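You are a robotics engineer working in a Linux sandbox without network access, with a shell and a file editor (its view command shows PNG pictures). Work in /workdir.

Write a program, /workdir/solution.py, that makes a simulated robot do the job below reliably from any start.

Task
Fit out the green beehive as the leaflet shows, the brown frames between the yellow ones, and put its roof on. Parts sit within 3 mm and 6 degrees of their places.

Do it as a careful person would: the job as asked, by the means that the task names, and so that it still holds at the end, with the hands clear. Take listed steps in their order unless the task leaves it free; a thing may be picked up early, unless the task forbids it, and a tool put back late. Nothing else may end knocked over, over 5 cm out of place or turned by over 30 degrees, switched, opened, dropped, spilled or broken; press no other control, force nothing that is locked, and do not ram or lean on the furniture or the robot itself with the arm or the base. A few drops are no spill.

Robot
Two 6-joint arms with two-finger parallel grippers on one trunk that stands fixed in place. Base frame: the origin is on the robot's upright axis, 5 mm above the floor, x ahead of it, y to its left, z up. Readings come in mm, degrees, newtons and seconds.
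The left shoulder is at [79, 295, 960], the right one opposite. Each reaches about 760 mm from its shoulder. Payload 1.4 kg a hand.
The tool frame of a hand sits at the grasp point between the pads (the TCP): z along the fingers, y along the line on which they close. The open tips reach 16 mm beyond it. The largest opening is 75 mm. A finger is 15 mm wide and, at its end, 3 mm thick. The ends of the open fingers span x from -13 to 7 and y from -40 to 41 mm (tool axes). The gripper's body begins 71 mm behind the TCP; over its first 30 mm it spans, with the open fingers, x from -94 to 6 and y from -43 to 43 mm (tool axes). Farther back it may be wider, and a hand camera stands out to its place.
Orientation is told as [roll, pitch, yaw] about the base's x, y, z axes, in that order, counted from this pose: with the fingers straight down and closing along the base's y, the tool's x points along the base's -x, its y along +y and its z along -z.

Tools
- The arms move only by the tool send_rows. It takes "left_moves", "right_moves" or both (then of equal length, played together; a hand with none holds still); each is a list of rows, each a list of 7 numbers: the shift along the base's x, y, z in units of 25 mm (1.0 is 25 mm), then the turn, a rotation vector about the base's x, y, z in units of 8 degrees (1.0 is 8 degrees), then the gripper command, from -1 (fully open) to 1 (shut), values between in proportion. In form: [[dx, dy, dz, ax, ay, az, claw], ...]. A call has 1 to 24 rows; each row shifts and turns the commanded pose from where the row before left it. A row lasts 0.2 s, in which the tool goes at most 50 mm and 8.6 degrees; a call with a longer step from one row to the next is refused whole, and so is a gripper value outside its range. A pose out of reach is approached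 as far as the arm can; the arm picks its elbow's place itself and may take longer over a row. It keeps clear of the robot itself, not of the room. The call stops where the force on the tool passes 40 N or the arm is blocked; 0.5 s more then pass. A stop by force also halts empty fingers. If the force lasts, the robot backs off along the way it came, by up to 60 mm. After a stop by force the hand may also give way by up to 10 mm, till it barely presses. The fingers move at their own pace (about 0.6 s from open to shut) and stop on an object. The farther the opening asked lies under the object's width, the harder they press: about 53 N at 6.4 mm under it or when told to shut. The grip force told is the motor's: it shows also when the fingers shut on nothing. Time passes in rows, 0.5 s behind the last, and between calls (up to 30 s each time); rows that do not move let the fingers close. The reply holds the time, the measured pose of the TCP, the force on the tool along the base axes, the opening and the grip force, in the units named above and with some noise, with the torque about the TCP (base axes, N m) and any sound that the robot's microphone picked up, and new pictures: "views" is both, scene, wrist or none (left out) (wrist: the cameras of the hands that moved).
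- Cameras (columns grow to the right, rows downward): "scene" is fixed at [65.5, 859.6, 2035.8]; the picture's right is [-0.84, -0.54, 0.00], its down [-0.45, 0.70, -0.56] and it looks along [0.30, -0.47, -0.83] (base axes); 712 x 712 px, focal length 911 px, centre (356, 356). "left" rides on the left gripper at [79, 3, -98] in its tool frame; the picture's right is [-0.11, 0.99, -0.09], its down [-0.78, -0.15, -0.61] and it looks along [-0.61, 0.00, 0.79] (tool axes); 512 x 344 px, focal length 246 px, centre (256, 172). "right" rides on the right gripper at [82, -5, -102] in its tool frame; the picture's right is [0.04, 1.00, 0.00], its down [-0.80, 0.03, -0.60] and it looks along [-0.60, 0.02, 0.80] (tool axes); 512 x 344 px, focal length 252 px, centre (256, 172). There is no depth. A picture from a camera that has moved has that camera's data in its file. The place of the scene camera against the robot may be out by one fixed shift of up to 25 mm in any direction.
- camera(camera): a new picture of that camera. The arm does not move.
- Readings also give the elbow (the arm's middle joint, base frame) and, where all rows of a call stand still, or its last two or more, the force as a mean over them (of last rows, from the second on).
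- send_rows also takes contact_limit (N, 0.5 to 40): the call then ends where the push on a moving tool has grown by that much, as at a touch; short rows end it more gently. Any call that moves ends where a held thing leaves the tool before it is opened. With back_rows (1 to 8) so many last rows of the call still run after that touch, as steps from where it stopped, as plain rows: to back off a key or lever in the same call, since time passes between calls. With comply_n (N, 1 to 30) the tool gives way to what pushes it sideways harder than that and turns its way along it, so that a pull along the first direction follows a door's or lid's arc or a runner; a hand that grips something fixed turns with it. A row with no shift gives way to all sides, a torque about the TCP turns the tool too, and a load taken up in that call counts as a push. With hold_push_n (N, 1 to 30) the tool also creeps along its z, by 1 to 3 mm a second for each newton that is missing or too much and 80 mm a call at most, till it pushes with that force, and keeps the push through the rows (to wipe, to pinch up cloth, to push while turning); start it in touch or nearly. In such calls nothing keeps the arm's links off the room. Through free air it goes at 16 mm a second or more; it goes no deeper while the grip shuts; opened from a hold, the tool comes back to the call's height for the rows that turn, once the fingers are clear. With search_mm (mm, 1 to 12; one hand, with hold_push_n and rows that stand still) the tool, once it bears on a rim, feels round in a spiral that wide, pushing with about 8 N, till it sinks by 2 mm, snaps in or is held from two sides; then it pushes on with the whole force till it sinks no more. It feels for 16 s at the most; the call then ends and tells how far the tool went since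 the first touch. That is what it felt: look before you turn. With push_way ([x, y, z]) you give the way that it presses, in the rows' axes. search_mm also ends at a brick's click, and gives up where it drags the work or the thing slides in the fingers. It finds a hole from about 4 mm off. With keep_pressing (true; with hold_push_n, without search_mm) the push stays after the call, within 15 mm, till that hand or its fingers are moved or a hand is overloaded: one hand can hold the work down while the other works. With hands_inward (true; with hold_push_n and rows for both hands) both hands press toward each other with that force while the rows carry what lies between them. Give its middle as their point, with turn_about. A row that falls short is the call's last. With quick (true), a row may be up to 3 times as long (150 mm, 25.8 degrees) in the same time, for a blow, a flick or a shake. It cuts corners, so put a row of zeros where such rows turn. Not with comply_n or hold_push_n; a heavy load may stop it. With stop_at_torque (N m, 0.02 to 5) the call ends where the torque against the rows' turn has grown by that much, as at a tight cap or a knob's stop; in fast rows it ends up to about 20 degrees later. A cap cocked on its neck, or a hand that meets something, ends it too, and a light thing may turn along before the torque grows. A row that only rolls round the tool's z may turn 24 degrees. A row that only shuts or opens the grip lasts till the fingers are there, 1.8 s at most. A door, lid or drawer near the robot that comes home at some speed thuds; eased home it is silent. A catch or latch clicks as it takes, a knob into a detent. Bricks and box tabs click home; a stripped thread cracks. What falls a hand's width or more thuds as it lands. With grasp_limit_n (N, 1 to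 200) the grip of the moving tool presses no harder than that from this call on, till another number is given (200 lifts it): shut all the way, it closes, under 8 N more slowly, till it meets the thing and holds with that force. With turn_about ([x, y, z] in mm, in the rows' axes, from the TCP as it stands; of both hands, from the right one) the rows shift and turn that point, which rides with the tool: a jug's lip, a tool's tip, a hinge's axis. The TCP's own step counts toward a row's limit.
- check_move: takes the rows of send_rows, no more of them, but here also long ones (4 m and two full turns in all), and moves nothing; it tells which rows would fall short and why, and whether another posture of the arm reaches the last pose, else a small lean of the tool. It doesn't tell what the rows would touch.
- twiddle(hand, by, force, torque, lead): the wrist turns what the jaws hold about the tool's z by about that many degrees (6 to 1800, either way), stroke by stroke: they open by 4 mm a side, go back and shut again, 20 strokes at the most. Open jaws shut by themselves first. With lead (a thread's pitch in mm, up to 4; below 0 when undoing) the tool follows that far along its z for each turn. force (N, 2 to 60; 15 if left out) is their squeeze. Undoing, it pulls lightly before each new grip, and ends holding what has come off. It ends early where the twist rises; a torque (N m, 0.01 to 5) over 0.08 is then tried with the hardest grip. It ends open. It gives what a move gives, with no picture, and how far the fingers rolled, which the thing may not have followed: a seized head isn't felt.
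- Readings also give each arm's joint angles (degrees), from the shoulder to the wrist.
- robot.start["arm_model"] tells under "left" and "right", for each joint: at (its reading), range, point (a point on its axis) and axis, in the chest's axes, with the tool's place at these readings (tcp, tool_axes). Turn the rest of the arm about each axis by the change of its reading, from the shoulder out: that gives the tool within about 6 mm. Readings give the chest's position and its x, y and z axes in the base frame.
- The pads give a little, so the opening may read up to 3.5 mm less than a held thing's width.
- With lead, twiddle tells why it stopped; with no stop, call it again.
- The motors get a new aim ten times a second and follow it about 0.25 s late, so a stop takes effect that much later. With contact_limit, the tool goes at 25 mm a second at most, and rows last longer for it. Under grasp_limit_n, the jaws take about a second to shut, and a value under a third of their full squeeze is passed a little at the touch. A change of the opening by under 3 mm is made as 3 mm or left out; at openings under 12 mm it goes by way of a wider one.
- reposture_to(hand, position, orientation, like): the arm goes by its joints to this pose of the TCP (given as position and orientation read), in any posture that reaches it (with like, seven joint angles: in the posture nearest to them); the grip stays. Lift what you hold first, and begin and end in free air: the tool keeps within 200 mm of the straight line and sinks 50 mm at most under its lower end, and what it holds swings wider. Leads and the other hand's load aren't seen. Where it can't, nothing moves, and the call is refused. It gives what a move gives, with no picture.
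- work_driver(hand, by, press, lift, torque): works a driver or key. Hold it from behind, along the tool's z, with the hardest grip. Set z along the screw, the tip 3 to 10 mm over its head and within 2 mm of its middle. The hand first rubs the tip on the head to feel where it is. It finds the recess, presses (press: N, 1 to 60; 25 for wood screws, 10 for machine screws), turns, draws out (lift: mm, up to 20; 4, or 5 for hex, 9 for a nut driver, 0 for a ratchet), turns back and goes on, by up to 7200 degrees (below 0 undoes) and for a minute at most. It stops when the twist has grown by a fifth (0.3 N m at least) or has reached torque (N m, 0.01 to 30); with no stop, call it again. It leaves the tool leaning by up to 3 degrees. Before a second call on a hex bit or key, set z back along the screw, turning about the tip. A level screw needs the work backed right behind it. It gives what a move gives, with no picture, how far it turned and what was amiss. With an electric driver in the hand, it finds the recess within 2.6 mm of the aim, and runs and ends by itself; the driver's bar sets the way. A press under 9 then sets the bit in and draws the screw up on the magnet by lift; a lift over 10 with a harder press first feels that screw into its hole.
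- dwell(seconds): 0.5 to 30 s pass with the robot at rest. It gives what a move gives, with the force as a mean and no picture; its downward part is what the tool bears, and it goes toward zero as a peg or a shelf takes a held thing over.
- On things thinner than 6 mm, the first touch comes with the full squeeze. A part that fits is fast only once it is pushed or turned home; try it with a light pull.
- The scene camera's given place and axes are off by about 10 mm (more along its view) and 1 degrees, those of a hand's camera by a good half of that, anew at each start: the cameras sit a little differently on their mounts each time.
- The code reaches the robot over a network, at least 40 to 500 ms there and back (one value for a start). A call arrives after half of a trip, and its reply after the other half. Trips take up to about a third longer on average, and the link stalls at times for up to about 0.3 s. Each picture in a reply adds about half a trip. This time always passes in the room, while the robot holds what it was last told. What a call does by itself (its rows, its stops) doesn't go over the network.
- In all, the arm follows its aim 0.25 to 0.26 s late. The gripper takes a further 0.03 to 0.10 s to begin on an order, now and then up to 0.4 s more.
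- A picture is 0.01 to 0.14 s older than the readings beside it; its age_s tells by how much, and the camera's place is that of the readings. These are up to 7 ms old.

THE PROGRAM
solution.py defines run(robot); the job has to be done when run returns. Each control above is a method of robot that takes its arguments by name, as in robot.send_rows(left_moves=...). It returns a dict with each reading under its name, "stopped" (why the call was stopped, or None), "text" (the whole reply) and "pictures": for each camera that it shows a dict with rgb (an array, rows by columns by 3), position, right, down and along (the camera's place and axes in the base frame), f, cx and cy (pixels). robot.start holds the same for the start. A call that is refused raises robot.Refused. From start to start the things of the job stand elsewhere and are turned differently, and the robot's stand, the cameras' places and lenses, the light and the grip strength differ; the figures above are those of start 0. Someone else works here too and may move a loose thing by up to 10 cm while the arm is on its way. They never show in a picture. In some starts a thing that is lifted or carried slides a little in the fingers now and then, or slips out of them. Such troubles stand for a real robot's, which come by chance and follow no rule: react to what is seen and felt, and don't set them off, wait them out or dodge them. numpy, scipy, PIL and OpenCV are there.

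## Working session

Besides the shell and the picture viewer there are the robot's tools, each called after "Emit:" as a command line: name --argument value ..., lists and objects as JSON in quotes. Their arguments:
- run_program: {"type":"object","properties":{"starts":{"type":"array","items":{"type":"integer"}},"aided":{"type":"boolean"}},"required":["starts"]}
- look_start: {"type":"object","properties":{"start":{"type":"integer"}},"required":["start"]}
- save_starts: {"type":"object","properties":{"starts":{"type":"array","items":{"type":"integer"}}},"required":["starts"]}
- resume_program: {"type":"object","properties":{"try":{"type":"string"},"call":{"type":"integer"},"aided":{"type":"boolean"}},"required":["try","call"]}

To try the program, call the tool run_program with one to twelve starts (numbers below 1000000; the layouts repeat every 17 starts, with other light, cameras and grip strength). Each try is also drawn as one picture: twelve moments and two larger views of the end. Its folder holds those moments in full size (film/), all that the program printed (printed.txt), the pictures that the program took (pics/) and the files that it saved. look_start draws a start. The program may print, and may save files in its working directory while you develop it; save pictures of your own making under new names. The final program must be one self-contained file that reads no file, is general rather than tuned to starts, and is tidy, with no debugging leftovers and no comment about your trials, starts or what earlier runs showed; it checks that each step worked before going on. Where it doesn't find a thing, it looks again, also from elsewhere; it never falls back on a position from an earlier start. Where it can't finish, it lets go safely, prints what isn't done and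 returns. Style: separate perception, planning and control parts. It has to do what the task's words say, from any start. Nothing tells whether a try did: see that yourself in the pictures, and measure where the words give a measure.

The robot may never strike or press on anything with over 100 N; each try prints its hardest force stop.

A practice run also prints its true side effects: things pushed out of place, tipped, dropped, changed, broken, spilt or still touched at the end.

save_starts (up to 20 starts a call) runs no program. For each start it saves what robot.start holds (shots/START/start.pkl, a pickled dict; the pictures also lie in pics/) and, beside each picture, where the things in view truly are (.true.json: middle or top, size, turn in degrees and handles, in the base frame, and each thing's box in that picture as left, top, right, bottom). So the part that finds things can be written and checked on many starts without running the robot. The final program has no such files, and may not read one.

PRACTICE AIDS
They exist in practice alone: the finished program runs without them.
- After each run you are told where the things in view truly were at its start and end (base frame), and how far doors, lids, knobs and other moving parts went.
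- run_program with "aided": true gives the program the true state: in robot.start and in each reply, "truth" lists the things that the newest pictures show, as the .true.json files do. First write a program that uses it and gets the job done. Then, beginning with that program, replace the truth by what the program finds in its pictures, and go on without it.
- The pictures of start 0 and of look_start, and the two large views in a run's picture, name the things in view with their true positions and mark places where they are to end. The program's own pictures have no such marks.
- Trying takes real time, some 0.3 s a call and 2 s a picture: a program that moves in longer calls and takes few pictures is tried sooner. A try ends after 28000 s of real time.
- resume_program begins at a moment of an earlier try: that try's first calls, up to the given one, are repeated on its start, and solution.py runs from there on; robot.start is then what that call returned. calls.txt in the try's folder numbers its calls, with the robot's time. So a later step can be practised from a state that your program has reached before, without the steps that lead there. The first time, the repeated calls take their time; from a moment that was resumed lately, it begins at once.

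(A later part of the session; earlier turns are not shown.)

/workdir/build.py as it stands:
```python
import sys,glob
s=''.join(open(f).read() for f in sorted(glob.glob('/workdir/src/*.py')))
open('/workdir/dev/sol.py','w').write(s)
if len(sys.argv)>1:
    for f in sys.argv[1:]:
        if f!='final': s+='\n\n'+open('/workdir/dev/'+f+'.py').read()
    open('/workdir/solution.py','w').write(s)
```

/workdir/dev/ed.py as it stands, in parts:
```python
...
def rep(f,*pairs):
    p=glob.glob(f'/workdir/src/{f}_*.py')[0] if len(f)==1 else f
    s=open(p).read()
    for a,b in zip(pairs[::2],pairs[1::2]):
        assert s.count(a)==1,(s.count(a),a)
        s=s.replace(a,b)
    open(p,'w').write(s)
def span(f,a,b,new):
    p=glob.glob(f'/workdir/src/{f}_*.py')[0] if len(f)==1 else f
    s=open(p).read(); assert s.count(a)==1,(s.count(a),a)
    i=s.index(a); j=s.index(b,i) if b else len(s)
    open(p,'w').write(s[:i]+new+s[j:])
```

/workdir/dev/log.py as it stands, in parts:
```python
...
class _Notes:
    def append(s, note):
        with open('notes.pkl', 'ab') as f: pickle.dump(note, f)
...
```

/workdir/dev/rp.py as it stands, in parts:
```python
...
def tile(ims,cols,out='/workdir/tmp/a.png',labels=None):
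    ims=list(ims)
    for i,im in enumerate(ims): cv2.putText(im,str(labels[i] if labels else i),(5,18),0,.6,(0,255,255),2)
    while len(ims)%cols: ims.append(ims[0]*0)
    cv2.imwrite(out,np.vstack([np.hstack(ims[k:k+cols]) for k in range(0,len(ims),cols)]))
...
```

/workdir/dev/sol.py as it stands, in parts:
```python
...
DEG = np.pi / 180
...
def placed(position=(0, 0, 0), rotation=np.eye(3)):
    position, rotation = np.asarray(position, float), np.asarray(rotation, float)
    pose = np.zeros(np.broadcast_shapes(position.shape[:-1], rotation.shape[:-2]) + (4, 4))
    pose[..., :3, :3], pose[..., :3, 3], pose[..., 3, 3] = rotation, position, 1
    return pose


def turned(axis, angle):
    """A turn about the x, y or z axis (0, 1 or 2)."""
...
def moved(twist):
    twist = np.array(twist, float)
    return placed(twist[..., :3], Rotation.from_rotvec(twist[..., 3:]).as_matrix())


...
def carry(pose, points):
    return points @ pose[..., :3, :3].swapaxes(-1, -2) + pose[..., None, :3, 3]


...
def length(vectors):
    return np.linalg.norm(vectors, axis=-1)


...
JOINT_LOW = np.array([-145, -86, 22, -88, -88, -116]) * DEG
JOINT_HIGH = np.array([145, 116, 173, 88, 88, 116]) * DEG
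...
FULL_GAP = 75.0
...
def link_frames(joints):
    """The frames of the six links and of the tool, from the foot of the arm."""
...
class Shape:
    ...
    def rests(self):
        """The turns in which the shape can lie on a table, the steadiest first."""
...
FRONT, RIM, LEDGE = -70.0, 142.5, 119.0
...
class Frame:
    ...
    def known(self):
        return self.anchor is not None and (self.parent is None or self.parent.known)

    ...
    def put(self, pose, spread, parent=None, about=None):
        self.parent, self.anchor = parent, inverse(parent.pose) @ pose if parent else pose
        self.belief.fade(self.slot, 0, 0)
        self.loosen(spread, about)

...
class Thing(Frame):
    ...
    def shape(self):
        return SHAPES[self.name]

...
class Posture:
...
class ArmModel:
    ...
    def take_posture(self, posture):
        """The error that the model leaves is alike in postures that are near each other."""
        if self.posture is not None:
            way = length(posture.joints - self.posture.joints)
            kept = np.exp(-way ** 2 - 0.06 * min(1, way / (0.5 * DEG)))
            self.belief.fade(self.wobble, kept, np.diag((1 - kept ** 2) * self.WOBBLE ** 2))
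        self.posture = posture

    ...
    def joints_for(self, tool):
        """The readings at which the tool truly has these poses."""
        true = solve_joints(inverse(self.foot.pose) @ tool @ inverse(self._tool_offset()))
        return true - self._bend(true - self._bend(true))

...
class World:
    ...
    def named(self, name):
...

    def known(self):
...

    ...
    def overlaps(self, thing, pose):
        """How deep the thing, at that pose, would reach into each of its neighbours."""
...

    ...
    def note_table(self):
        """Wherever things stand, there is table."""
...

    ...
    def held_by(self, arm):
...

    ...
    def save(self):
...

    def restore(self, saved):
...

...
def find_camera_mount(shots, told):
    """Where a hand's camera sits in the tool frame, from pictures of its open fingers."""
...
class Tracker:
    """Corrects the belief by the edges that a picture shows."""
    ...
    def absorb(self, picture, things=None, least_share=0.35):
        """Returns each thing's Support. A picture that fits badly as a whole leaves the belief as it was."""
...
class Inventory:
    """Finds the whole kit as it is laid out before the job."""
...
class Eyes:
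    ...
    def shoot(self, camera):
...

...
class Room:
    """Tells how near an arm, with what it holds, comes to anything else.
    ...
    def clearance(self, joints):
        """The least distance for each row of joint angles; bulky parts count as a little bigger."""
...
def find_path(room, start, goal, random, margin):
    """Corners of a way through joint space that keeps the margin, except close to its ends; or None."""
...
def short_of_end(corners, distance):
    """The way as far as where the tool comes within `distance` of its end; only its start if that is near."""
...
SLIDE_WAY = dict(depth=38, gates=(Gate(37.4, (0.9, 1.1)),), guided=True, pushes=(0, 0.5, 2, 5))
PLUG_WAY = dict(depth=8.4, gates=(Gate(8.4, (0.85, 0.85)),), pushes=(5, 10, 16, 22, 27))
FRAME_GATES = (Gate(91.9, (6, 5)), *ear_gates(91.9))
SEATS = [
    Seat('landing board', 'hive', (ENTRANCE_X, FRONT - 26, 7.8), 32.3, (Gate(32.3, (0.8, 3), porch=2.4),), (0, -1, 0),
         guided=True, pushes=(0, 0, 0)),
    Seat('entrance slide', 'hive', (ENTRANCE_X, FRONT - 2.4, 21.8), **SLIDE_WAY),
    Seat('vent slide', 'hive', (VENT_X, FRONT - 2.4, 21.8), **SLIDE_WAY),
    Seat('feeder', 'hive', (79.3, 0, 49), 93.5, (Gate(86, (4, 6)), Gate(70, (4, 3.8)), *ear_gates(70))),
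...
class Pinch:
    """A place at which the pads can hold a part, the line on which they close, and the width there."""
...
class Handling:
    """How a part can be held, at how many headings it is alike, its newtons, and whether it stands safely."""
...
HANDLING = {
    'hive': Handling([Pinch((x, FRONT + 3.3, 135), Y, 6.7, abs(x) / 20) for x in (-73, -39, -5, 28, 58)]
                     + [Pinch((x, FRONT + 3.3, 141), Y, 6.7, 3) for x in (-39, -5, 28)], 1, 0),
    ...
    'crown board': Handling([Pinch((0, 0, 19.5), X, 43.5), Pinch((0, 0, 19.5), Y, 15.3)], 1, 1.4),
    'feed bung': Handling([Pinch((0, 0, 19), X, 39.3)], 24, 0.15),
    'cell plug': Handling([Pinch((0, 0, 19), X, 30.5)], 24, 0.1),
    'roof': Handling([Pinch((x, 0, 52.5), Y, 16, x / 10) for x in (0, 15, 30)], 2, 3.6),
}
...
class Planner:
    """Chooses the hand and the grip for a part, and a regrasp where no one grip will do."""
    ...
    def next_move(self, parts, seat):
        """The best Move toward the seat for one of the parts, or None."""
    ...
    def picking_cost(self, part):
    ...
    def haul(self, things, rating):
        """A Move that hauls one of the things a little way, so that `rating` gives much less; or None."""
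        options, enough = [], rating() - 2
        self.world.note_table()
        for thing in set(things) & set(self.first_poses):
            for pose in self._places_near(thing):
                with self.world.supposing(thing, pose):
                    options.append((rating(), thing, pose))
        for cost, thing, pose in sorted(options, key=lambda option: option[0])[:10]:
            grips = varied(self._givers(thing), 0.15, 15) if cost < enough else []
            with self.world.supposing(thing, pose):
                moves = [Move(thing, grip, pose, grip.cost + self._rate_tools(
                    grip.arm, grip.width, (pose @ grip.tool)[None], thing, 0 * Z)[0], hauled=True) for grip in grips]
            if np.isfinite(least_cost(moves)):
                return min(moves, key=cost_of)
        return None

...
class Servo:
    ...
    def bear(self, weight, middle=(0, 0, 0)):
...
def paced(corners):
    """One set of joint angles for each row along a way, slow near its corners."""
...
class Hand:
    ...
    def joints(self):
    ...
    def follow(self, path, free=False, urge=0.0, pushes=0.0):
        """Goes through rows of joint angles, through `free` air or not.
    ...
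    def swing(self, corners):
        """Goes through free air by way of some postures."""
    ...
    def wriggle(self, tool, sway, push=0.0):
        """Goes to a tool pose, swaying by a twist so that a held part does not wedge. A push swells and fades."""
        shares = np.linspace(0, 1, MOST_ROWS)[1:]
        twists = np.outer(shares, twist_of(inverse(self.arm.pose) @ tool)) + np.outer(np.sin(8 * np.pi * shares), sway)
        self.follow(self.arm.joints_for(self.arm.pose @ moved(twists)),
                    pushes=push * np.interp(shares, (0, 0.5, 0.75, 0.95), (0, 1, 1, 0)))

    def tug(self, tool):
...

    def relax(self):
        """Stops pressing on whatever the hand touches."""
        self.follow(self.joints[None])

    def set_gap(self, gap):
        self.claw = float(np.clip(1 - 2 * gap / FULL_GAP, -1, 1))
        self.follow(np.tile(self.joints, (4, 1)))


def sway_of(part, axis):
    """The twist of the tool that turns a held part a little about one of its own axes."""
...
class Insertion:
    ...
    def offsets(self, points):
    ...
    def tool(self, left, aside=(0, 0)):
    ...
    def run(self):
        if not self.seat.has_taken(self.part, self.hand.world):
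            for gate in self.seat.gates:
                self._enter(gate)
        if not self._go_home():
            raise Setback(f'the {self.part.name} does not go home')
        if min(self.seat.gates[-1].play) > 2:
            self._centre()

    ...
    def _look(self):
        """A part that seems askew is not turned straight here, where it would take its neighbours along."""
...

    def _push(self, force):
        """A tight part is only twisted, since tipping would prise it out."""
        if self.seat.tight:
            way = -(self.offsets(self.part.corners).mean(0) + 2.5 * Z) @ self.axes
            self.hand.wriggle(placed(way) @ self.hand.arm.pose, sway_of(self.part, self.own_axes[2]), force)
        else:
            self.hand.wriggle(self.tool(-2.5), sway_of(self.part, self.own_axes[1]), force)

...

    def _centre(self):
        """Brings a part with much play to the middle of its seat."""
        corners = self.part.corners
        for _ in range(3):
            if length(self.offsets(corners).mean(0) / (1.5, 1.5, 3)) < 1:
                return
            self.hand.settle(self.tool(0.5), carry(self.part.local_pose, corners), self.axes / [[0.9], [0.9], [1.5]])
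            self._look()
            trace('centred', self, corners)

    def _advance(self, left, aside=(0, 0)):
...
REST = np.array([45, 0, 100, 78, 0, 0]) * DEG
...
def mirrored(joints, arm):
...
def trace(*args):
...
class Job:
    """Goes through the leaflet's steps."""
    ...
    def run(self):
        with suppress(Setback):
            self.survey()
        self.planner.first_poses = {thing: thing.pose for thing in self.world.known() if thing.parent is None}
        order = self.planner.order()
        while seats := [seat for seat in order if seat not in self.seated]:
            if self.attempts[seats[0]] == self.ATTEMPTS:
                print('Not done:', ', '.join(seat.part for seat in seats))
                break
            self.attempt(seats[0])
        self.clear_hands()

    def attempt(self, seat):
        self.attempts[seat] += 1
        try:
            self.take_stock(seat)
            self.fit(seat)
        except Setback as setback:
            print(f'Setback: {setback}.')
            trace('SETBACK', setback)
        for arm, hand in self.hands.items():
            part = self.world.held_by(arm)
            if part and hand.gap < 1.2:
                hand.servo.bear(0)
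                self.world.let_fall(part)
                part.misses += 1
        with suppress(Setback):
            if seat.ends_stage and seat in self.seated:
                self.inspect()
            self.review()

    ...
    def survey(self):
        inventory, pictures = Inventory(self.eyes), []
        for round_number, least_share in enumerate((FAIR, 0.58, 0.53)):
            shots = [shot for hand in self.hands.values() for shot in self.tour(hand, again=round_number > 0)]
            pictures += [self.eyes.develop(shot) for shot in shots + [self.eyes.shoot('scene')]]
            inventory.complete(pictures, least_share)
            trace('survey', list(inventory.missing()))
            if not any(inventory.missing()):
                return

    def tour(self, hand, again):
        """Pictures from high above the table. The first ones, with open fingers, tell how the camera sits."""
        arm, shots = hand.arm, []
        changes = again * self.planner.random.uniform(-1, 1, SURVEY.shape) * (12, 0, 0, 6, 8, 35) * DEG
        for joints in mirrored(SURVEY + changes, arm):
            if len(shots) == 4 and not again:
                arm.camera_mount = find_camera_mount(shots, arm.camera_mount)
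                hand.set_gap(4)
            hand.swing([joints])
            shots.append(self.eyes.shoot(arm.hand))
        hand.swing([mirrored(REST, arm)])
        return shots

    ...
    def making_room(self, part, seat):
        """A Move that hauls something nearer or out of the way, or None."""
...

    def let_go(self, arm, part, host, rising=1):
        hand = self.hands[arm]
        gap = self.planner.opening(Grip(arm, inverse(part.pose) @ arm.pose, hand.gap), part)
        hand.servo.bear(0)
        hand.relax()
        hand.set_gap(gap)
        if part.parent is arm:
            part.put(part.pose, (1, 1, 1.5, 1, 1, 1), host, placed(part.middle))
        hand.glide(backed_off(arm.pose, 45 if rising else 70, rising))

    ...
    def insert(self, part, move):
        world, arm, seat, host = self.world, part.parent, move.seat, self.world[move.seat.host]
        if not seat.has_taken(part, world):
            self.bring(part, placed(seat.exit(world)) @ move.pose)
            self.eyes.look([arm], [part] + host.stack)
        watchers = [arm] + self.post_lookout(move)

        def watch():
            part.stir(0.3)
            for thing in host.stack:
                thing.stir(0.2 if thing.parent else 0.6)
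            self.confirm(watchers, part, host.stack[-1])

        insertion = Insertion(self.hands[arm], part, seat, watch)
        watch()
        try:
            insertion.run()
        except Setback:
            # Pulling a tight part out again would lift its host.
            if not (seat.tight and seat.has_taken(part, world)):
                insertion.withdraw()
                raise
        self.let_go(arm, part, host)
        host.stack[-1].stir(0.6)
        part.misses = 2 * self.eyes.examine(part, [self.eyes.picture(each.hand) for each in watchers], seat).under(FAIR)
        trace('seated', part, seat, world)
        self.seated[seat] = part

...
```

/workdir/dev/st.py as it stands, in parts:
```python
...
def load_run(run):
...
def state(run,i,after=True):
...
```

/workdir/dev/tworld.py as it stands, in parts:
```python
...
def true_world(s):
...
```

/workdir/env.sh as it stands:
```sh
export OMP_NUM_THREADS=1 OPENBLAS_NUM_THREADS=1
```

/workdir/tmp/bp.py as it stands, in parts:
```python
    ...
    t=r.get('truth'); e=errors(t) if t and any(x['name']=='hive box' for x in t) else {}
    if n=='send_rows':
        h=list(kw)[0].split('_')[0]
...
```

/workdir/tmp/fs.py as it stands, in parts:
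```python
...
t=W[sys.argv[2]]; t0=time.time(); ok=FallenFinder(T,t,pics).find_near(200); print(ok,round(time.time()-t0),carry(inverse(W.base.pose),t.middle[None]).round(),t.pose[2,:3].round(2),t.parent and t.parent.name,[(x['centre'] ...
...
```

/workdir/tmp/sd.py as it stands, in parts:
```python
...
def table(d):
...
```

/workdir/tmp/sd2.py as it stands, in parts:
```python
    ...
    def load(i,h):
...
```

```bash
cd /workdir; . ./env.sh; cd dev; python - <<'E'
from ed import rep, span
rep('e',"""Handling([Pinch((x, FRONT + 3.3, 135), Y, 6.7, abs(x) / 20) for x in (-73, -39, -5, 28, 58)]""",
"""Handling([Pinch((x, FRONT + 8, 122), Y, 15.9, abs(x) / 20) for x in (-73, -39, -5, 28, 58)]""",
"""    'feed bung': Handling([Pinch((0, 0, 19), X, 39.3)], 24, 0.15),
    'cell plug': Handling([Pinch((0, 0, 19), X, 30.5)], 24, 0.1),
""","""    'feed bung': Handling([Pinch((0, 0, 21), X, 39.3), Pinch((0, 0, 12), X, 39.3, 3)], 24, 0.15),
    'cell plug': Handling([Pinch((0, 0, 21), X, 30.5), Pinch((0, 0, 12), X, 30.5, 3)], 24, 0.1),
""","pushes=(5, 10, 16, 22, 27))","pushes=(2.5, 6, 11, 18, 27))",
"""        for thing in set(things) & set(self.first_poses):
""","""        failed = [move.part for move in self.failures if move.hauled]
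        for thing in [thing for thing in things if thing in self.first_poses and failed.count(thing) < 3]:
""")
rep('g',"""        self.follow(self.arm.joints_for(self.arm.pose @ moved(twists)),
                    pushes=push * np.interp(shares, (0, 0.5, 0.75, 0.95), (0, 1, 1, 0)))
""","""        self.follow(self.arm.joints_for(self.arm.pose @ moved(twists)),
                    pushes=np.interp(shares, (0, 0.5, 0.75, 0.95), (0, push, push, min(push, 2))))
""","""    def relax(self):
        \"\"\"Stops pressing on whatever the hand touches.\"\"\"
        self.follow(self.joints[None])

    def set_gap(self, gap):
        self.claw = float(np.clip(1 - 2 * gap / FULL_GAP, -1, 1))
        self.follow(np.tile(self.joints, (4, 1)))
""","""    def set_gap(self, gap, push=0.0):
        self.claw = float(np.clip(1 - 2 * gap / FULL_GAP, -1, 1))
        self.follow(np.tile(self.joints, (4, 1)), pushes=push)

    def release(self, gap, push):
        \"\"\"Stops straining against the held part, but for a light push that keeps it down, and opens.\"\"\"
        self.servo.bear(0)
        self.follow(self.joints[None], pushes=push)
        self.set_gap(gap, push)
""")
span('g',"    def _push(self, force):","    def _centre(self):",'''    def _is_home(self):
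        left = self.offsets(self.part.corners)[:, 2]
        return left.mean() + left.min() < 2.6

    def _go_home(self):
        """The push grows as far as the seat bears it, unless it shoves the hive along.

        A tight part is only twisted meanwhile, since tipping would prise it out.
        """
        hive = self.hand.world['hive']
        place, sway = hive.middle, sway_of(self.part, self.own_axes[2 if self.seat.tight else 1])
        for force in [None] * (not self.seat.guided and not self.seat.tight) + list(self.seat.pushes):
            if self._is_home() or length(hive.middle - place) > 8:
                return
            if force is None:
                self._advance(-1.5)
            else:
                self.hand.wriggle(self.tool(-2.5), sway, force)
            self._look()
            trace(f'home {force}', self, self.part.corners)

''')
rep('g',"""        if not self._go_home():
            raise""","""        self._go_home()
        if not self._is_home():
            raise""")
rep('h',"""        hand.servo.bear(0)
        hand.relax()
        hand.set_gap(gap)
""","""        hand.release(gap, push)
""","def let_go(self, arm, part, host, rising=1):","def let_go(self, arm, part, host, rising=1, push=0.0):",
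"        self.let_go(arm, part, host)\n","        self.let_go(arm, part, host, push=2.5 if seat.tight else 1.2 * seat.way_out[2])\n",
"""        inventory, pictures = Inventory(self.eyes), []
""","""        inventory, pictures = Inventory(self.eyes), []
        for arm, hand in self.hands.items():
            with suppress(Setback):
                hand.swing([mirrored(REST, arm)])
""","""            if len(shots) == 4 and not again:
                arm.camera_mount = find_camera_mount(shots, arm.camera_mount)
                hand.set_gap(4)
            hand.swing([joints])
            shots.append(self.eyes.shoot(arm.hand))
        hand.swing([mirrored(REST, arm)])
""","""            with suppress(Setback):
                hand.swing([joints])
                shots.append(self.eyes.shoot(arm.hand))
                if len(shots) == 4 and not again:
                    arm.camera_mount = find_camera_mount(shots, arm.camera_mount)
                    hand.set_gap(4)
        with suppress(Setback):
            hand.swing([mirrored(REST, arm)])
""","""        with suppress(Setback):
            self.survey()
""","""        self.survey()
""")
E
cd ..; python build.py; cat dev/ed.py | head -30; cat tmp/db.py; cat tmp/ph.py; cat dev/tworld.py; sed -n 1,40p dev/st.py
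```

```text
import glob
def rep(f,*pairs):
    p=glob.glob(f'/workdir/src/{f}_*.py')[0] if len(f)==1 else f
    s=open(p).read()
    for a,b in zip(pairs[::2],pairs[1::2]):
        assert s.count(a)==1,(s.count(a),a)
        s=s.replace(a,b)
    open(p,'w').write(s)
def span(f,a,b,new):
    p=glob.glob(f'/workdir/src/{f}_*.py')[0] if len(f)==1 else f
    s=open(p).read(); assert s.count(a)==1,(s.count(a),a)
    i=s.index(a); j=s.index(b,i) if b else len(s)
    open(p,'w').write(s[:i]+new+s[j:])
import sys; sys.path.insert(0,'/workdir/dev')
from st import *
import sol
from multiprocessing import Pool
TN={'float':'cork float','feeder':'syrup feeder','excluder':'queen excluder','roof':'hive roof'}
def cases():
    for s in range(1000,1004):
        for l in open(f'/workdir/runs/018_start{s}/trace.txt'):
            if ' DROP ' in l:
                w=l.split('[')[0].split(); yield f'018_start{s}',int(w[2]),int(w[-4]),int(w[-3])
def err(W,t,truth):
    c=carry(inverse(W.base.pose),t.middle[None])[0]; h=carry(inverse(W.base.pose),W['hive'].middle[None])[0]; th=next(x for x in truth if x['name']=='hive box'); c=c-h+th['centre']
    xs=[x for x in truth if x['name']==TN.get(t.name,t.name)]
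    if not xs: return None
    x=min(xs,key=lambda x:length(c-x['centre'])); tilt=np.degrees(np.arccos(np.clip(t.pose[2,2],-1,1)))
    return length(c-x['centre']),tilt,x['tilt']
def one(c):
    run,k,a,b=c; W,_,_=state(run,a,after=False); t=W.things[k]; calls=load_run(run)[1]
    pics=pictures_of(W,run,range(a,b+1)); scene=pics[-1]; truth=[x for p in pics[::-1] for x in calls[p.call][2]['truth']]
    E=Eyes.__new__(Eyes); E.world=W; E.tracker=Tracker(W); E.palettes={}
    e0=err(W,t,truth); out=f'{run[-4:]} {a} {t.name:15s} true d {e0[0]:4.0f} tilt {e0[2]:3.0f} |'; t0=time.time()
    first=pics[0].carrier
    for some in ([p for p in pics if p.carrier is first],pics[:-1]):
        s=E.examine(t,some); f=s.share>FAIR; how='ex'
        if not f: f=E.search(t,some+[scene],60*len(some)+20); how='se'
        out+=f' {s.share:.2f}/{s.expected:.0f} {how} {f}'
        if f: break
    e=err(W,t,truth); s=E.examine(t,pics[:-1])
    ok=e[0]<6 and abs(e[1]-e[2])<8
    return out+f' | d {e[0]:.0f} tilt {e[1]:.0f} after {s.share:.2f}/{s.expected:.0f} {time.time()-t0:.0f}s '+('OK' if f and ok else 'WRONG' if f else 'lost')
if __name__=='__main__':
    cs=[c for c in cases() if len(sys.argv)<2 or any(f'{c[0][-4:]}:{c[2]}'==a for a in sys.argv[1:])]
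    with Pool(2) as p:
        for r in p.imap(one,cs): print(r,flush=True)
import sys; sys.path.insert(0,'/workdir/dev')
from st import *
tilt=lambda g: f"{g.arm.hand[0]}{np.degrees(np.arctan2(-g.tool[2,0],-g.tool[2,2])):.0f}w{g.width:.0f}{carry(g.tool,PAD_MIDDLE[None])[0].round()}"
for a in sys.argv[1:]:
    run,i,k=a.split(':'); W,_,_=state(run.replace('_','_start'),int(i)); P=Planner(W); seat=SEATS[int(k)]; P.first_poses={t:t.pose for t in W.known() if t.parent is None}
    part=[t for t in W.named(seat.part) if t.parent is not W[seat.host]][0]; J=Job.__new__(Job); J.world=W; J.planner=P; J.hands=list(W.arms.values()); t=time.time()
    m=J.making_room(part,seat); print(a,round(P.picking_cost(part),1),round(P.placing_cost(part,seat),1),round(time.time()-t),m and (m.part.name,tilt(m.grip),round(m.cost,1),(m.pose-m.part.pose)[:2,3].round(),round(twist_of(m.pose@inverse(m.part.pose))[5]/DEG)))
    if m:
        with W.supposing(m.part,m.pose): print('   ',round(P.picking_cost(part),1),round(P.placing_cost(part,seat),1))
import os; os.environ["OPENBLAS_NUM_THREADS"]="1"; os.environ["OMP_NUM_THREADS"]="1"
import sys,json,glob,pickle,time; sys.path.insert(0,'/workdir/dev')
from sol import *
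np.set_printoptions(precision=2, suppress=True, linewidth=170)
NAMES={'hive box':'hive','hive roof':'roof','syrup feeder':'feeder','cork float':'float','queen excluder':'excluder','frame rest':'rack','slide holder':'holder'}
def truth_of(s):
    truth=[]
    for f in glob.glob(f'/workdir/shots/{s}/pics/*.true.json'):
        for t in json.load(open(f))['things']:
            if not any(u['centre']==t['centre'] for u in truth): truth.append(t)
    return truth
def true_world(s):
    r=pickle.load(open(f'/workdir/shots/{s}/start.pkl','rb')); truth=truth_of(s); W=World()
    T={t['name']:t for t in truth}; table=T['hive box']['foot_top_z'][0]; sc=T['hive box']['size'][0]/246
    W.belief.mean[W.base.slot][2]=740-table; W.belief.mean[W['hive'].scale_slot]=sc
    for h,a in W.arms.items():
        a.take_posture(Posture(read_joints(r,h),75)); a.camera_mount=inverse(placed(SHOULDERS[h])@read_tool(r,h))@read_camera(r['pictures'][h])
    for t in truth:
        n=NAMES.get(t['name'],t['name'])
        if n not in SHAPES or 'slide' in n: continue
        b=W['any frame'] if 'frame' in n else W[n]; b.name=n
        b.put(placed(np.array(t['centre'])-table*Z)@turned(2,t['yaw']*DEG)@placed(-b.shape.middle*sc),np.zeros(6))
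        if n not in('excluder','brood frame','honey frame'): b.anchor[2,3]=0
    if not W['rack'].known: W['rack'].put(W['excluder'].pose@placed(-W['excluder'].pose[2,3]*Z),np.zeros(6))
    for b in W.known():
        if 'frame' in b.name or b.name=='excluder': b.put(b.pose,np.zeros(6),W['rack'])
    if not W['holder'].known and 'entrance slide' in T and 'vent slide' in T:
        a,b=np.array(T['entrance slide']['centre']),np.array(T['vent slide']['centre']); d=a-b
        W['holder'].put(placed((a+b)/2*[1,1,0])@turned(2,np.arctan2(d[1],d[0]))@placed((0,5.5,0)),np.zeros(6))
    if W['holder'].known:
        for n,x in(('entrance slide',30),('vent slide',-30)):
            P=placed(np.array(T[n]['centre'])-table*Z)@turned(2,T[n]['yaw']*DEG)@placed(-W[n].shape.middle*sc) if n in T else W['holder'].pose@placed((x,4.5,6))
            W[n].put(P,np.zeros(6),W['holder'])
    return W
if __name__=='__main__':
  tilt=lambda g: f"{g.arm.hand[0]}{np.degrees(np.arctan2(-g.tool[2,0],-g.tool[2,2])):.0f}"
  LK=[]
  for s in eval(sys.argv[1]):
    W=true_world(s); W.note_table(); P=Planner(W); done=[]; out=[]; t0=time.time()
    for seat in SEATS:
        c=[t for t in W.named(seat.part) if t not in done and t.known]; o=''
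        if not c: out.append('?'); continue
        for k in range(4):
            m=P.next_move(c,seat)
            if m is None: o+='XXX'; break
            c=[m.part]; o+=tilt(m.grip)
            if m.seat:
                o+=f'/{m.cost:.0f}'; a=m.grip.arm; ex=placed(seat.exit(W))@m.pose; a.take_posture(Posture(a.joints_for(ex@m.grip.tool),m.grip.width)); m.part.put(ex,np.zeros(6),a)
                q=P.lookout(m); b=W.other(a); sp=(m.pose@m.grip.tool)[:3,3]
                if q is None: o+='-'
                else: e=(b.frames(q)[6]@b.camera_mount)[:3,3]-sp; LK.append((length(e),np.degrees(np.arccos(unit(e)@unit((m.pose@m.grip.tool@a.camera_mount)[:3,3]-sp))),np.degrees(np.arcsin(unit(e)[2]))))
                break
            if m.taker:
                o+='H'; a=m.taker.arm; a.take_posture(Posture(a.joints_for(m.pose@m.taker.tool),m.taker.width-1)); m.part.put(m.pose,np.zeros(6),a)
            else: o+='T'; m.part.put(m.pose,np.zeros(6))
        out.append(o); part=c[0]
        part.put(seat.pose(W),np.zeros(6),W[seat.host]); done.append(part)
    print(str(s).rjust(2),' '.join(o.ljust(11) for o in out),round(time.time()-t0),flush=True)
  print('lookouts dist, angle, elev',np.percentile(LK,[5,50,95],axis=0).T.round().tolist())
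import sys,zlib,functools; sys.path.insert(0,'/workdir/dev')
from rp import *
@functools.cache
def load_run(run):
    d=glob.glob(f'/workdir/runs/{run}')[0]; L=pickle.load(open(d+'/log.pkl','rb')); notes={}
    files={c:sorted(glob.glob(f'{d}/pics/*_{c}.png'),key=lambda f:int(f.split('/')[-1].split('_')[0])) for c in('left','right','scene')}
    for _,_,r in L['calls']:
        if isinstance(r,dict):
            for c,p in r['pictures'].items(): p['file']=files[c].pop(0) if files[c] else None
    with open(d+'/notes.pkl','rb') as f:
        while True:
            try: n=pickle.load(f)
            except EOFError: break
            notes[n[0]]=n
    return d,L['calls'],notes,L['events']
def world_from(st):
    W=World(); n=len(st['mean']); W.belief.mean=st['mean'].copy(); c=np.zeros((n,n)); c[np.triu_indices(n)]=st['cov']; W.belief.cov=c+c.T-np.diag(np.diag(c))
    for t,(name,p,a,m) in zip(W.things,st['things']): t.name,t.anchor,t.misses=name,a,m; t.parent=None if p is None else W.arms[p] if isinstance(p,str) else W.things[p]
    W.table=st['table']; W.scene_camera.anchor=st['scene']; W.scene_camera.parent=W.base
    for h,(j,g,p,m,*x) in st['arms'].items(): W.arms[h].posture=Posture(j,g,p,*x); W.arms[h].camera_mount=m
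    return W
def picture_at(W,run,i):
    d,calls,notes,_=load_run(run); c,p=next(iter(with_rgb(d,i,calls[i][2])['pictures'].items()))
    E=Eyes.__new__(Eyes); E.world=W; E.palettes={}
    return E.develop({**p,'camera':c,'postures':{h:a.posture for h,a in W.arms.items()}})
def state(run,i,after=True):
    d,calls,notes,_=load_run(run); i=max(k for k in notes if k<=i); _,cam,st,mean,*x=notes[i]
    W=world_from(pickle.loads(zlib.decompress(st)))
    for h,q in (x[0].items() if x else ()): W.arms[h].posture=Posture(**q)
    pic=picture_at(W,run,i)
    if x: pic.surface_mean=x[1]
    if after: W.belief.mean=mean.copy()
    return W,pic,calls[i][2].get('truth')
def pictures_of(W,run,idx):
    d,calls,notes,_=load_run(run); out=[]; E=Eyes.__new__(Eyes); E.world=W; E.palettes={}
    for i in idx:
        if calls[i][0]!='camera': continue
        r=next(calls[k][2] for k in range(i,-1,-1) if isinstance(calls[k][2],dict) and 'left_position' in calls[k][2]); c,p=next(iter(with_rgb(d,i,calls[i][2])['pictures'].items()))
        out.append(E.develop({**p,'camera':c,'postures':{h:Posture(read_joints(r,h),r[h+'_finger_gap']) for h in SIDES}})); out[-1].call=i
        pal=next((n[5] for n in notes.values() if n[1]==c and len(n)>5),None)
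```

```bash
cd /workdir; . ./env.sh; cat > tmp/pr.py <<'E'
# planner recovery test: parts lying in each rest at random places. args: layouts seats
import sys; sys.path.insert(0,'/workdir/dev')
from tworld import *
from multiprocessing import Pool
tilt=lambda g: f"{g.arm.hand[0]}{np.degrees(np.arctan2(-g.tool[2,0],-g.tool[2,2])):.0f}"
def play(W,P,part,seat):
    J=Job.__new__(Job); J.world=W; J.planner=P; J.hands=list(W.arms.values()); o=''
    for k in range(6):
        m=P.next_move([part],seat) or J.making_room(part,seat)
        if m is None: return o+'X'+('p' if not np.isfinite(P.picking_cost(part)) else '')
        if m.seat: return o+f'/{m.cost:.0f}'
        if m.hauled: o+='D'; m.part.put(m.pose,np.zeros(6)); P.first_poses.pop(m.part,0)
        elif m.taker: o+='H'; a=m.taker.arm; a.take_posture(Posture(a.joints_for(m.pose@m.taker.tool),m.taker.width-1)); m.part.put(m.pose,np.zeros(6),a)
        else: o+='T'; m.part.put(m.pose,np.zeros(6))
    return o+'X'
def one(s):
    W=true_world(s); W.note_table(); rnd=np.random.default_rng(s); done=[]; out=[]
    for a in W.arms.values(): a.take_posture(Posture(mirrored(REST,a),4))
    for k,seat in enumerate(SEATS):
        c=[t for t in W.named(seat.part) if t not in done and t.known]
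        if not c: continue
        part=c[0]; a,b=part.middle,seat.pose(W)[:3,3]
        for j,turn in enumerate(part.shape.rests()*(k in eval(sys.argv[2]))):
            st=W.save(); rnd=np.random.default_rng(1000*s+10*k+j)
            for _ in range(300):
                R=turned(2,rnd.uniform(0,7))@turn; p=(a+(b-a)*rnd.random()+rnd.normal(size=3)*45-carry(R,part.shape.core[None])[0])*(1,1,0)
                pose=placed(p-carry(turn,part.skin)[:,2].min()*Z)@R
                if max([-9,*W.overlaps(part,pose).values()])<-1 and carry(pose,part.shape.core[None])[0,0]>W.table[:,0].min(): break
            part.put(pose,np.zeros(6)); P=Planner(W); P.first_poses={t:t.pose for t in W.known() if t.parent is None}; t=time.time(); mid=part.middle
            r=play(W,P,part,seat); out.append((k,j,tuple(np.round(-turn[2,:3],1).tolist()),s,r,time.time()-t,mid)); W.restore(st)
            for arm in W.arms.values(): arm.take_posture(Posture(mirrored(REST,arm),4))
        part.put(seat.pose(W),np.zeros(6),W[seat.host]); done.append(part)
    return out
if __name__=='__main__':
    with Pool(2) as p: R=sum(p.map(one,eval(sys.argv[1]),1),[])
    for key in sorted({r[:3] for r in R}):
        rs=[r for r in R if r[:3]==key]; print(SEATS[key[0]].part[:9].ljust(9),str(key[2]).replace(' ','').ljust(17),' '.join((r[4]+(f'@{r[6][0]:.0f}' if 'X' in r[4] else '')).ljust(7) for r in rs),f'{max(r[5] for r in rs):.0f}s')
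E
time python tmp/pr.py 'range(8)' '(0,1,3,4,5,6,10,11,12,13)'
```

```text
Still running in the background as job /tmp/bash_jobs.1000/0de5ca0d9d6b (pid 13199).
```

```bash
J=/tmp/bash_jobs.1000/0de5ca0d9d6b; cat $J/rc 2>/dev/null; cat $J/stdout $J/stderr; ps aux | grep "pr.py" | head -4
```

```text
agent    13231  0.0  0.0   4320  2612 ?        S    06:48   0:00 grep pr.py
```

```bash
J=/tmp/bash_jobs.1000/0de5ca0d9d6b; cat $J/rc 2>/dev/null; cat $J/stdout $J/stderr; ps aux | grep "pr.py" | head -4 | cut -c1-90
```

```text
agent    13561  0.0  0.0   4320  2692 ?        S    07:01   0:00 grep pr.py
```

```bash
J=/tmp/bash_jobs.1000/0de5ca0d9d6b; cat $J/rc 2>/dev/null; cat $J/stdout $J/stderr; ps aux | grep "pr.py" | head -4 | cut -c1-90; which py-spy
```

```text
agent    13784  0.0  0.0   4320  2696 ?        S    07:12   0:00 grep pr.pywhich: no py-spy in (/usr/local/sbin:/usr/local/bin:/usr/sbin:/usr/bin:/sbin:/bin)
```

```bash
cd /workdir; tmp/t 019_69 975 1060 150 | head -24; tmp/t 019_70 879 930 150; tmp/t 019_77 812 836 150
```

```text
975 lifted [2.2 -0.2 -0.8 0.2 -1.5 -0.1] gap 31.0 cell :73/34
977 HEARD/STOPPED thud stopped in row 11 (left hand): the held thing left the tool; the commanded pose is now the measured one
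978 SETBACK the left arm was stopped: stopped in row 11 (left hand): the held thing left the tool; the commanded pose is now the measured one
988 sought cell plug 0.01/69 False [ 379. -235. 17.]
1000 sought cell plug 0.06/128 True [410. 27. 8.]
1000 MOVE ('cell plug', 'l36 w31 [0.0 0.0 19.6]', 4.5, 'seat')
1008 shifted? cell plug 2 False [0. 0. 0.]
1013 shifted? cell plug 2 False [0. 0. 0.]
1014 before grasp [-0.0 0.1 0.1 -0.1 -0.6 -0.5] gap 47.3 cell :51/33
1017 lifted [2.0 1.1 -14.2 2.0 7.3 -1.7] gap 31.2 cell :56/35
1023 lookout [ 12. 6. 116. 10. 29. -28.]
1030 hover 8.7 aim [0. 0.] [-0.8 1.6 15.0] [0.3 0.3 0.5] max 15.1 hive:83/92,84/201 cell :52/35,15/7
1034 lined [-0.2 0.1] [0.0 0.6 13.2] [-0.0 0.2 -0.1] max 13.3 
1038 stroke [0.7 1.3 12.9] [-0.2 0.1 -0.1] max 13.0 hive:83/95,85/200 cell :50/34,17/9
1041 home 5 [1.3 4.0 12.9] [2.4 -0.7 -0.3] max 13.8 hive:82/95,84/198 cell :55/32,21/10
1044 home 10 [1.6 4.4 12.5] [4.1 -1.4 -0.6] max 14.1 hive:82/98,84/195 cell :48/31,12/8
1049 SETBACK the cell plug is not where it was
1057 sought cell plug 0.22/9 False [595. 35. 175.]
1057 MOVE ('cell plug', 'l43 w32 [-5.1 10.8 10.8]', 15.3, 'table')
879 examine 0.67/46 0.64/55
879 SEATED cell plug [0.2 -0.6 0.2 0.2 0.1 -0.0] hive:83/158,82/166 crown:81/108,67/16
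887 MOVE ('roof', 'l28 w17 [0.0 0.0 56.4]', 9.5, 'table')
904 before grasp [-4.7 0.5 -0.2 -0.1 -0.9 0.0] gap 39.4 roof:78/197
907 lifted [-6.1 -0.1 0.9 0.2 -1.2 -0.1] gap 19.2 roof:81/164
918 MOVE ('roof', 'r48 w17 [0.0 0.0 56.4]', 2.4, 'seat')
812 examine 0.13/77 0.26/75
812 SEATED feed bung [-0.8 0.3 0.5 -0.1 -0.3 0.0] hive:84/267,79/183 crown:59/228,70/116 feed :21/44,31/31
822 examine 0.16/76 0.19/105
823 sought feed bung 0.19/105 False [ 588. -190. 154.]
834 examine 0.27/158 0.24/184
835 sought feed bung 0.24/184 False [ 588. -191. 154.]
835 SEATED feed bung [-0.6 0.1 0.2 -0.1 -0.3 0.0] hive:79/131,83/193,83/248,83/136,84/244,85/148 crown:80/36,63/78,81/102,76/120,78/54,78/44 feed :16/
835 MOVE ('cell plug', 'r36 w32 [0.0 0.0 20.0]', 3.5, 'seat')
```

```bash
cd /workdir; . ./env.sh; cat tmp/fs.py; cat > tmp/sh.py <<'E'
# supports of named things in logged pictures: run a b names
import sys; sys.path.insert(0,'/workdir/dev')
from st import *
run=sys.argv[1].replace('_','_start'); notes=load_run(run)[2]
for i in range(int(sys.argv[2]),int(sys.argv[3])+1):
    if i in notes:
        W,p,_=state(run,i); f=Tracker(W).absorb(p)
        print(i,notes[i][1],*[f'{t.name[:7]}:{s.share:.2f}/{s.expected:.0f}' for t,s in f.items() if len(sys.argv)<5 or any(k in t.name for k in sys.argv[4:])])
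E
python tmp/sh.py 019_70 866 935 bung plug; cat /tmp/bash_jobs.1000/0de5ca0d9d6b/stdout
```

```text
import sys; sys.path.insert(0,'/workdir/dev')
from st import *
run,i,a,b=sys.argv[1].split(':'); run=run.replace('_','_start'); W,_,_=state(run,int(i)); pics=pictures_of(W,run,range(int(a),int(b)+1)); print([(p.call,getattr(p.carrier,'hand','s')[0]) for p in pics])
T=Tracker(W)
for p in pics: T.absorb(p)
t=W[sys.argv[2]]; t0=time.time(); ok=FallenFinder(T,t,pics).find_near(200); print(ok,round(time.time()-t0),carry(inverse(W.base.pose),t.middle[None]).round(),t.pose[2,:3].round(2),t.parent and t.parent.name,[(x['centre'],x['tilt']) for x in load_run(run)[1][pics[-1].call][2]['truth'] if sys.argv[2] in x['name']])
ims=[]
for pic in pics:
    with W.at(pic.postures): s=carry(inverse(pic.pose),t.middle[None])
    if pic.size[0]!=512: continue
    p=pic.pixels(s)[0]; sc=3; im=cv2.copyMakeBorder(overlay(W,pic,sc,mask=False),400,400,400,400,0); c=np.clip(pic.size*sc-(p+.5)*sc,-200,pic.size*sc+200).astype(int)+400; ims.append(im[c[1]-130:c[1]+130,c[0]-130:c[0]+130].copy())
tile(ims[:6],min(6,len(ims)))
print({n:len(s.rests()) for n,s in SHAPES.items() if n in HANDLING})
867 right feed bu:0.67/16 cell pl:0.63/29
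868 left
870 right feed bu:0.30/13 cell pl:0.74/34
871 left
873 right feed bu:0.28/12 cell pl:0.76/35
874 left
878 right feed bu:0.46/35 cell pl:0.64/38
879 left cell pl:0.60/16
883 right cell pl:0.67/53
885 right cell pl:0.81/40
887 right feed bu:0.22/14 cell pl:0.71/24
892 left
895 left
897 left
899 left
907 left
910 left
913 left
918 left
924 right
927 right
929 right
931 right
```

```bash
cd /workdir; . ./env.sh; cat > tmp/ch.py <<'E'
# carried heights: for each MOVE with a load, TCP height over table (weighted by way)
import sys; sys.path.insert(0,'/workdir/dev')
from st import *
R={}
for d in sorted(glob.glob('/workdir/runs/'+sys.argv[1].replace('_','_start'))):
    calls=pickle.load(open(d+'/log.pkl','rb'))['calls']; name=None; a=None
    for l in open(d+'/trace.txt'):
        w=l.split()
        if not w[0].isdigit(): continue
        if a and (w[1] in('lookout','MOVE','SETBACK')):
            P=[]
            for i in range(a,int(w[0])):
                if calls[i][0]=='send_rows' and h+'_moves' in calls[i][1]:
                    rows=np.array(calls[i][1][h+'_moves'])[:,:3]*25; e=np.array(calls[i][2][h+'_position']); P+=list(e-rows.sum(0)+np.cumsum(rows,0))
            if len(P)>2: P=np.array(P); s=length(np.diff(P,axis=0)); R.setdefault(name,[]).append((s.sum(),length(P[0]-P[-1]),(P[1:,2]-740)@s/s.sum(),P[:,2].max()-740,P[:,0].min(),P[:,0].max()))
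            a=None
        if w[1]=='MOVE': name=l.split("'")[1]; h={'l':'left','r':'right'}[l.split("'")[3][0]]
        if w[1]=='lifted': a=int(w[0])
for n,v in R.items(): v=np.array(v); print(n.ljust(15),len(v),'way/direct/meanz/maxz/minx/maxx',np.median(v,0).round(),np.percentile(v,90,axis=0).round()[[0,2,3,5]],np.percentile(v[:,4],10).round())
E
python tmp/ch.py '019_*'; cat /tmp/bash_jobs.1000/0de5ca0d9d6b/stdout
```

```text
landing board   10 way/direct/meanz/maxz/minx/maxx [160.  81.  70. 104. 327. 398.] [288.  98. 154. 417.] 301.0
entrance slide  11 way/direct/meanz/maxz/minx/maxx [696. 167. 233. 310. 351. 462.] [1198.  352.  594.  576.] 292.0
vent slide      10 way/direct/meanz/maxz/minx/maxx [644. 303. 221. 317. 357. 485.] [807. 296. 456. 599.] 331.0
feeder          15 way/direct/meanz/maxz/minx/maxx [679. 297. 293. 390. 366. 580.] [1260.  342.  531.  682.] 309.0
float           12 way/direct/meanz/maxz/minx/maxx [572. 334. 261. 317. 410. 577.] [665. 308. 422. 634.] 334.0
excluder        10 way/direct/meanz/maxz/minx/maxx [324. 260. 323. 360. 499. 568.] [411. 337. 374. 595.] 480.0
brood frame     20 way/direct/meanz/maxz/minx/maxx [430. 332. 315. 363. 504. 582.] [593. 373. 460. 612.] 471.0
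honey frame     20 way/direct/meanz/maxz/minx/maxx [415. 321. 308. 343. 476. 569.] [580. 337. 397. 590.] 319.0
crown board     12 way/direct/meanz/maxz/minx/maxx [800. 392. 244. 326. 298. 560.] [1210.  369.  544.  615.] 257.0
feed bung       10 way/direct/meanz/maxz/minx/maxx [480. 295. 236. 284. 338. 586.] [687. 253. 379. 611.] 312.0
cell plug       11 way/direct/meanz/maxz/minx/maxx [470. 286. 233. 311. 358. 574.] [733. 270. 432. 593.] 290.0
roof            13 way/direct/meanz/maxz/minx/maxx [825. 377. 280. 397. 317. 592.] [1379.  365.  517.  679.] 226.0
```

```bash
cd /workdir; . ./env.sh; cd dev; python - <<'E'
from ed import rep, span
span('e',"def find_path(room, start, goal, random, margin):","def short_of_end(",'''class PathFinder:
    """Finds a way through joint space that keeps a margin, except close to its ends."""

    LEVERS = np.array([550, 550, 400, 260, 200, 140])

    def __init__(self, room, start, goal, random, margin):
        self.room, self.ends, self.random, self.margin = room, np.array([start, goal]), random, margin
        self.at_ends = np.minimum(room.clearance(self.ends), margin) - 2

    def find(self):
        """The corners of the way, or None."""
        corners = list(self.ends) if self._joins(*self.ends) else self._grow_trees()
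        return self._tightened(corners) if corners and self.room.load is not None else corners

    def _is_free(self, steps):
        needed = (self.at_ends + self.margin ** 2 / 5000 * length((steps[:, None] - self.ends) * self.LEVERS)).min(1)
        return self.room.clearance(steps) >= np.minimum(needed, self.margin)

    def _free_part(self, first, last):
        steps = np.linspace(first, last, int(length((last - first) * self.LEVERS) / 20) + 2)
        return steps[np.logical_and.accumulate(self._is_free(steps))]

    def _joins(self, first, last):
        steps = self._free_part(first, last)
        return len(steps) > 0 and np.allclose(steps[-1], last)

    def _nearest(self, tree, joints):
        return min(tree, key=lambda branch: length((branch[-1] - joints) * self.LEVERS))

    def _round(self, joints, spread, count):
        return np.clip(joints + spread * self.random.normal(size=(count, 6)), JOINT_LOW + 4 * DEG, JOINT_HIGH - 4 * DEG)

    def _grow_trees(self):
        start, goal = self.ends
        trees, upward = ([[start]], [[goal]]), np.array([0, -0.7, -0.7, 0, 0, 0])
        for attempt in range(300):
            side, spread = attempt % 2, min(0.06 + 0.008 * attempt, 0.6)
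            target = self._round(start + (goal - start) * self.random.random() + spread * upward, spread, 1)[0]
            branch = self._nearest(trees[side], target)
            steps = self._free_part(branch[-1], target)
            if len(steps) > 1:
                trees[side].append(branch + [steps[-1]])
                halves = [trees[side][-1], self._nearest(trees[1 - side], steps[-1])]
                if self._joins(steps[-1], halves[1][-1]):
                    return self._shortened(halves[side] + halves[1 - side][::-1])
        return None

    def _shortened(self, corners):
        last = next((i for i in range(len(corners) - 1, 1, -1) if self._joins(corners[0], corners[i])), 1)
        return corners if len(corners) == 1 else [corners[0]] + self._shortened(corners[last:])

    def _tightened(self, corners):
        """Shifts the corners so that the load goes a short way, low and level."""
        for spread, index in itertools.product(np.geomspace(0.4, 0.04, 14), range(1, len(corners) - 1)):
            trials = np.vstack([corners[index], self._round(corners[index], spread, 300)])
            steps = np.concatenate([np.linspace(corners[index - 1], trials, 5, axis=1)[:, :-1],
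                                    np.linspace(trials, corners[index + 1], 5, axis=1)], 1)
            tools = self.room.arm.foot.pose @ link_frames(steps)[:, :, 6]
            tilts = length(tools[..., 2, :3] - link_frames(self.ends[1])[6, 2, :3])
            costs = (length(np.diff(tools[..., :3, 3], axis=1)) + 40 * length(np.diff(steps, axis=1))).sum(1) \\
                * (1 + tools[..., 2, 3] / 100 + 3 * tilts).mean(1)
            better = np.argsort(costs)[:min(30, (costs < costs[0]).sum())]
            for step in (4, 2, 6, 1, 7):
                better = better[self._is_free(steps[better, step])] if len(better) else better
            corners[index] = next((trial for trial in trials[better[:3]] if self._joins(corners[index - 1], trial)
                                   and self._joins(trial, corners[index + 1])), corners[index])
        return corners


''')
rep('h',"corners = find_path(room, arm.posture.joints, joints, self.planner.random, margin)","corners = PathFinder(room, arm.posture.joints, joints, self.planner.random, margin).find()")
E
cd ..; python build.py; cat > tmp/pt.py <<'E'
# loaded paths at logged states: before/after tightening
import sys; sys.path.insert(0,'/workdir/dev')
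from st import *
run=sys.argv[1].replace('_','_start'); d,calls,notes,_=load_run(run); a=None
def stats(arm,c):
    T=arm.foot.pose@link_frames(paced(c))[:,6]; P=T[:,:3,3]; s=length(np.diff(P,axis=0)); return np.round([len(c),s.sum(),P[1:,2]@s/s.sum(),P[:,2].max(),length(T[:,2,:3]-T[-1,2,:3]).max()/DEG]).astype(int).tolist()
for l in open(d+'/trace.txt'):
    w=l.split()
    if not w[0].isdigit(): continue
    if w[1]=='lifted': a=int(w[0])
    elif w[1] in('MOVE','SETBACK'): a=None
    elif w[1]=='lookout' and a:
        W,_,_=state(run,a); W2,_,_=state(run,int(w[0])); arm=next(x for x in W.arms.values() if W.held_by(x)); t=W.held_by(arm); a=None
        for m in (24,15,8):
            F=PathFinder(Room(W,arm,arm.posture.gap,(t,t.local_pose),in_transit=True),arm.posture.joints,W2.arms[arm.hand].posture.joints,np.random.default_rng(0),m)
            c=list(F.ends) if F._joins(*F.ends) else F._grow_trees()
            if c: break
        t0=time.time(); print(t.name.ljust(15),m,stats(arm,c),stats(arm,F._tightened(list(c))),f'{time.time()-t0:.1f}s')
E
python tmp/pt.py 019_73;python tmp/pt.py 019_70; cat /tmp/bash_jobs.1000/0de5ca0d9d6b/stdout
```

```text
landing board   24 [3, 195, 84, 127, 16] [3, 61, 53, 69, 5] 0.7s
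feeder          24 [3, 1603, 457, 711, 71] [3, 573, 298, 391, 37] 1.8s
float           24 [4, 582, 271, 322, 33] [4, 405, 235, 263, 12] 1.5s
excluder        24 [3, 303, 324, 377, 13] [3, 233, 290, 310, 12] 0.8s
brood frame     24 [3, 313, 318, 378, 13] [3, 251, 281, 290, 12] 0.6s
brood frame     24 [3, 432, 319, 381, 11] [3, 352, 288, 313, 8] 1.2s
honey frame     24 [3, 306, 314, 370, 13] [3, 213, 281, 302, 4] 0.9s
honey frame     24 [3, 506, 318, 380, 10] [3, 427, 280, 308, 3] 1.1s
honey frame     24 [2, 0, -9223372036854775808, 139, 0] [2, 0, -9223372036854775808, 139, 0] 0.0s
landing board   24 [3, 195, 82, 112, 12] [3, 101, 60, 82, 7] 0.6s
feeder          24 [3, 1143, 378, 552, 53] [3, 563, 284, 356, 29] 1.6s
float           24 [4, 615, 295, 338, 30] [4, 428, 249, 285, 5] 1.5s
excluder        24 [3, 318, 344, 394, 14] [3, 273, 319, 343, 7] 0.9s
brood frame     24 [3, 547, 371, 461, 26] [3, 433, 319, 351, 7] 0.9s
brood frame     24 [3, 362, 338, 395, 13] [3, 307, 311, 336, 11] 0.8s
honey frame     24 [3, 384, 333, 385, 13] [3, 319, 297, 312, 13] 0.6s
honey frame     24 [3, 438, 342, 403, 11] [3, 363, 311, 339, 9] 1.0s
crown board     15 [3, 983, 343, 547, 54] [3, 494, 208, 273, 7] 1.7s
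feed bung       24 [3, 1198, 298, 470, 66] [3, 332, 193, 224, 6] 1.1s
cell plug       24 [5, 598, 194, 317, 13] [5, 395, 187, 241, 9] 2.3s
roof            24 [4, 597, 282, 335, 30] [4, 490, 252, 280, 17] 1.7s/workdir/tmp/pt.py:6: RuntimeWarning: invalid value encountered in scalar divide
  T=arm.foot.pose@link_frames(paced(c))[:,6]; P=T[:,:3,3]; s=length(np.diff(P,axis=0)); return np.round([len(c),s.sum(),P[1:,2]@s/s.sum(),P[:,2].max(),length(T[:,2,:3]-T[-1,2,:3]).max()/DEG]).astype(int).tolist()
/workdir/tmp/pt.py:6: RuntimeWarning: invalid value encountered in cast
  T=arm.foot.pose@link_frames(paced(c))[:,6]; P=T[:,:3,3]; s=length(np.diff(P,axis=0)); return np.round([len(c),s.sum(),P[1:,2]@s/s.sum(),P[:,2].max(),length(T[:,2,:3]-T[-1,2,:3]).max()/DEG]).astype(int).tolist()
```

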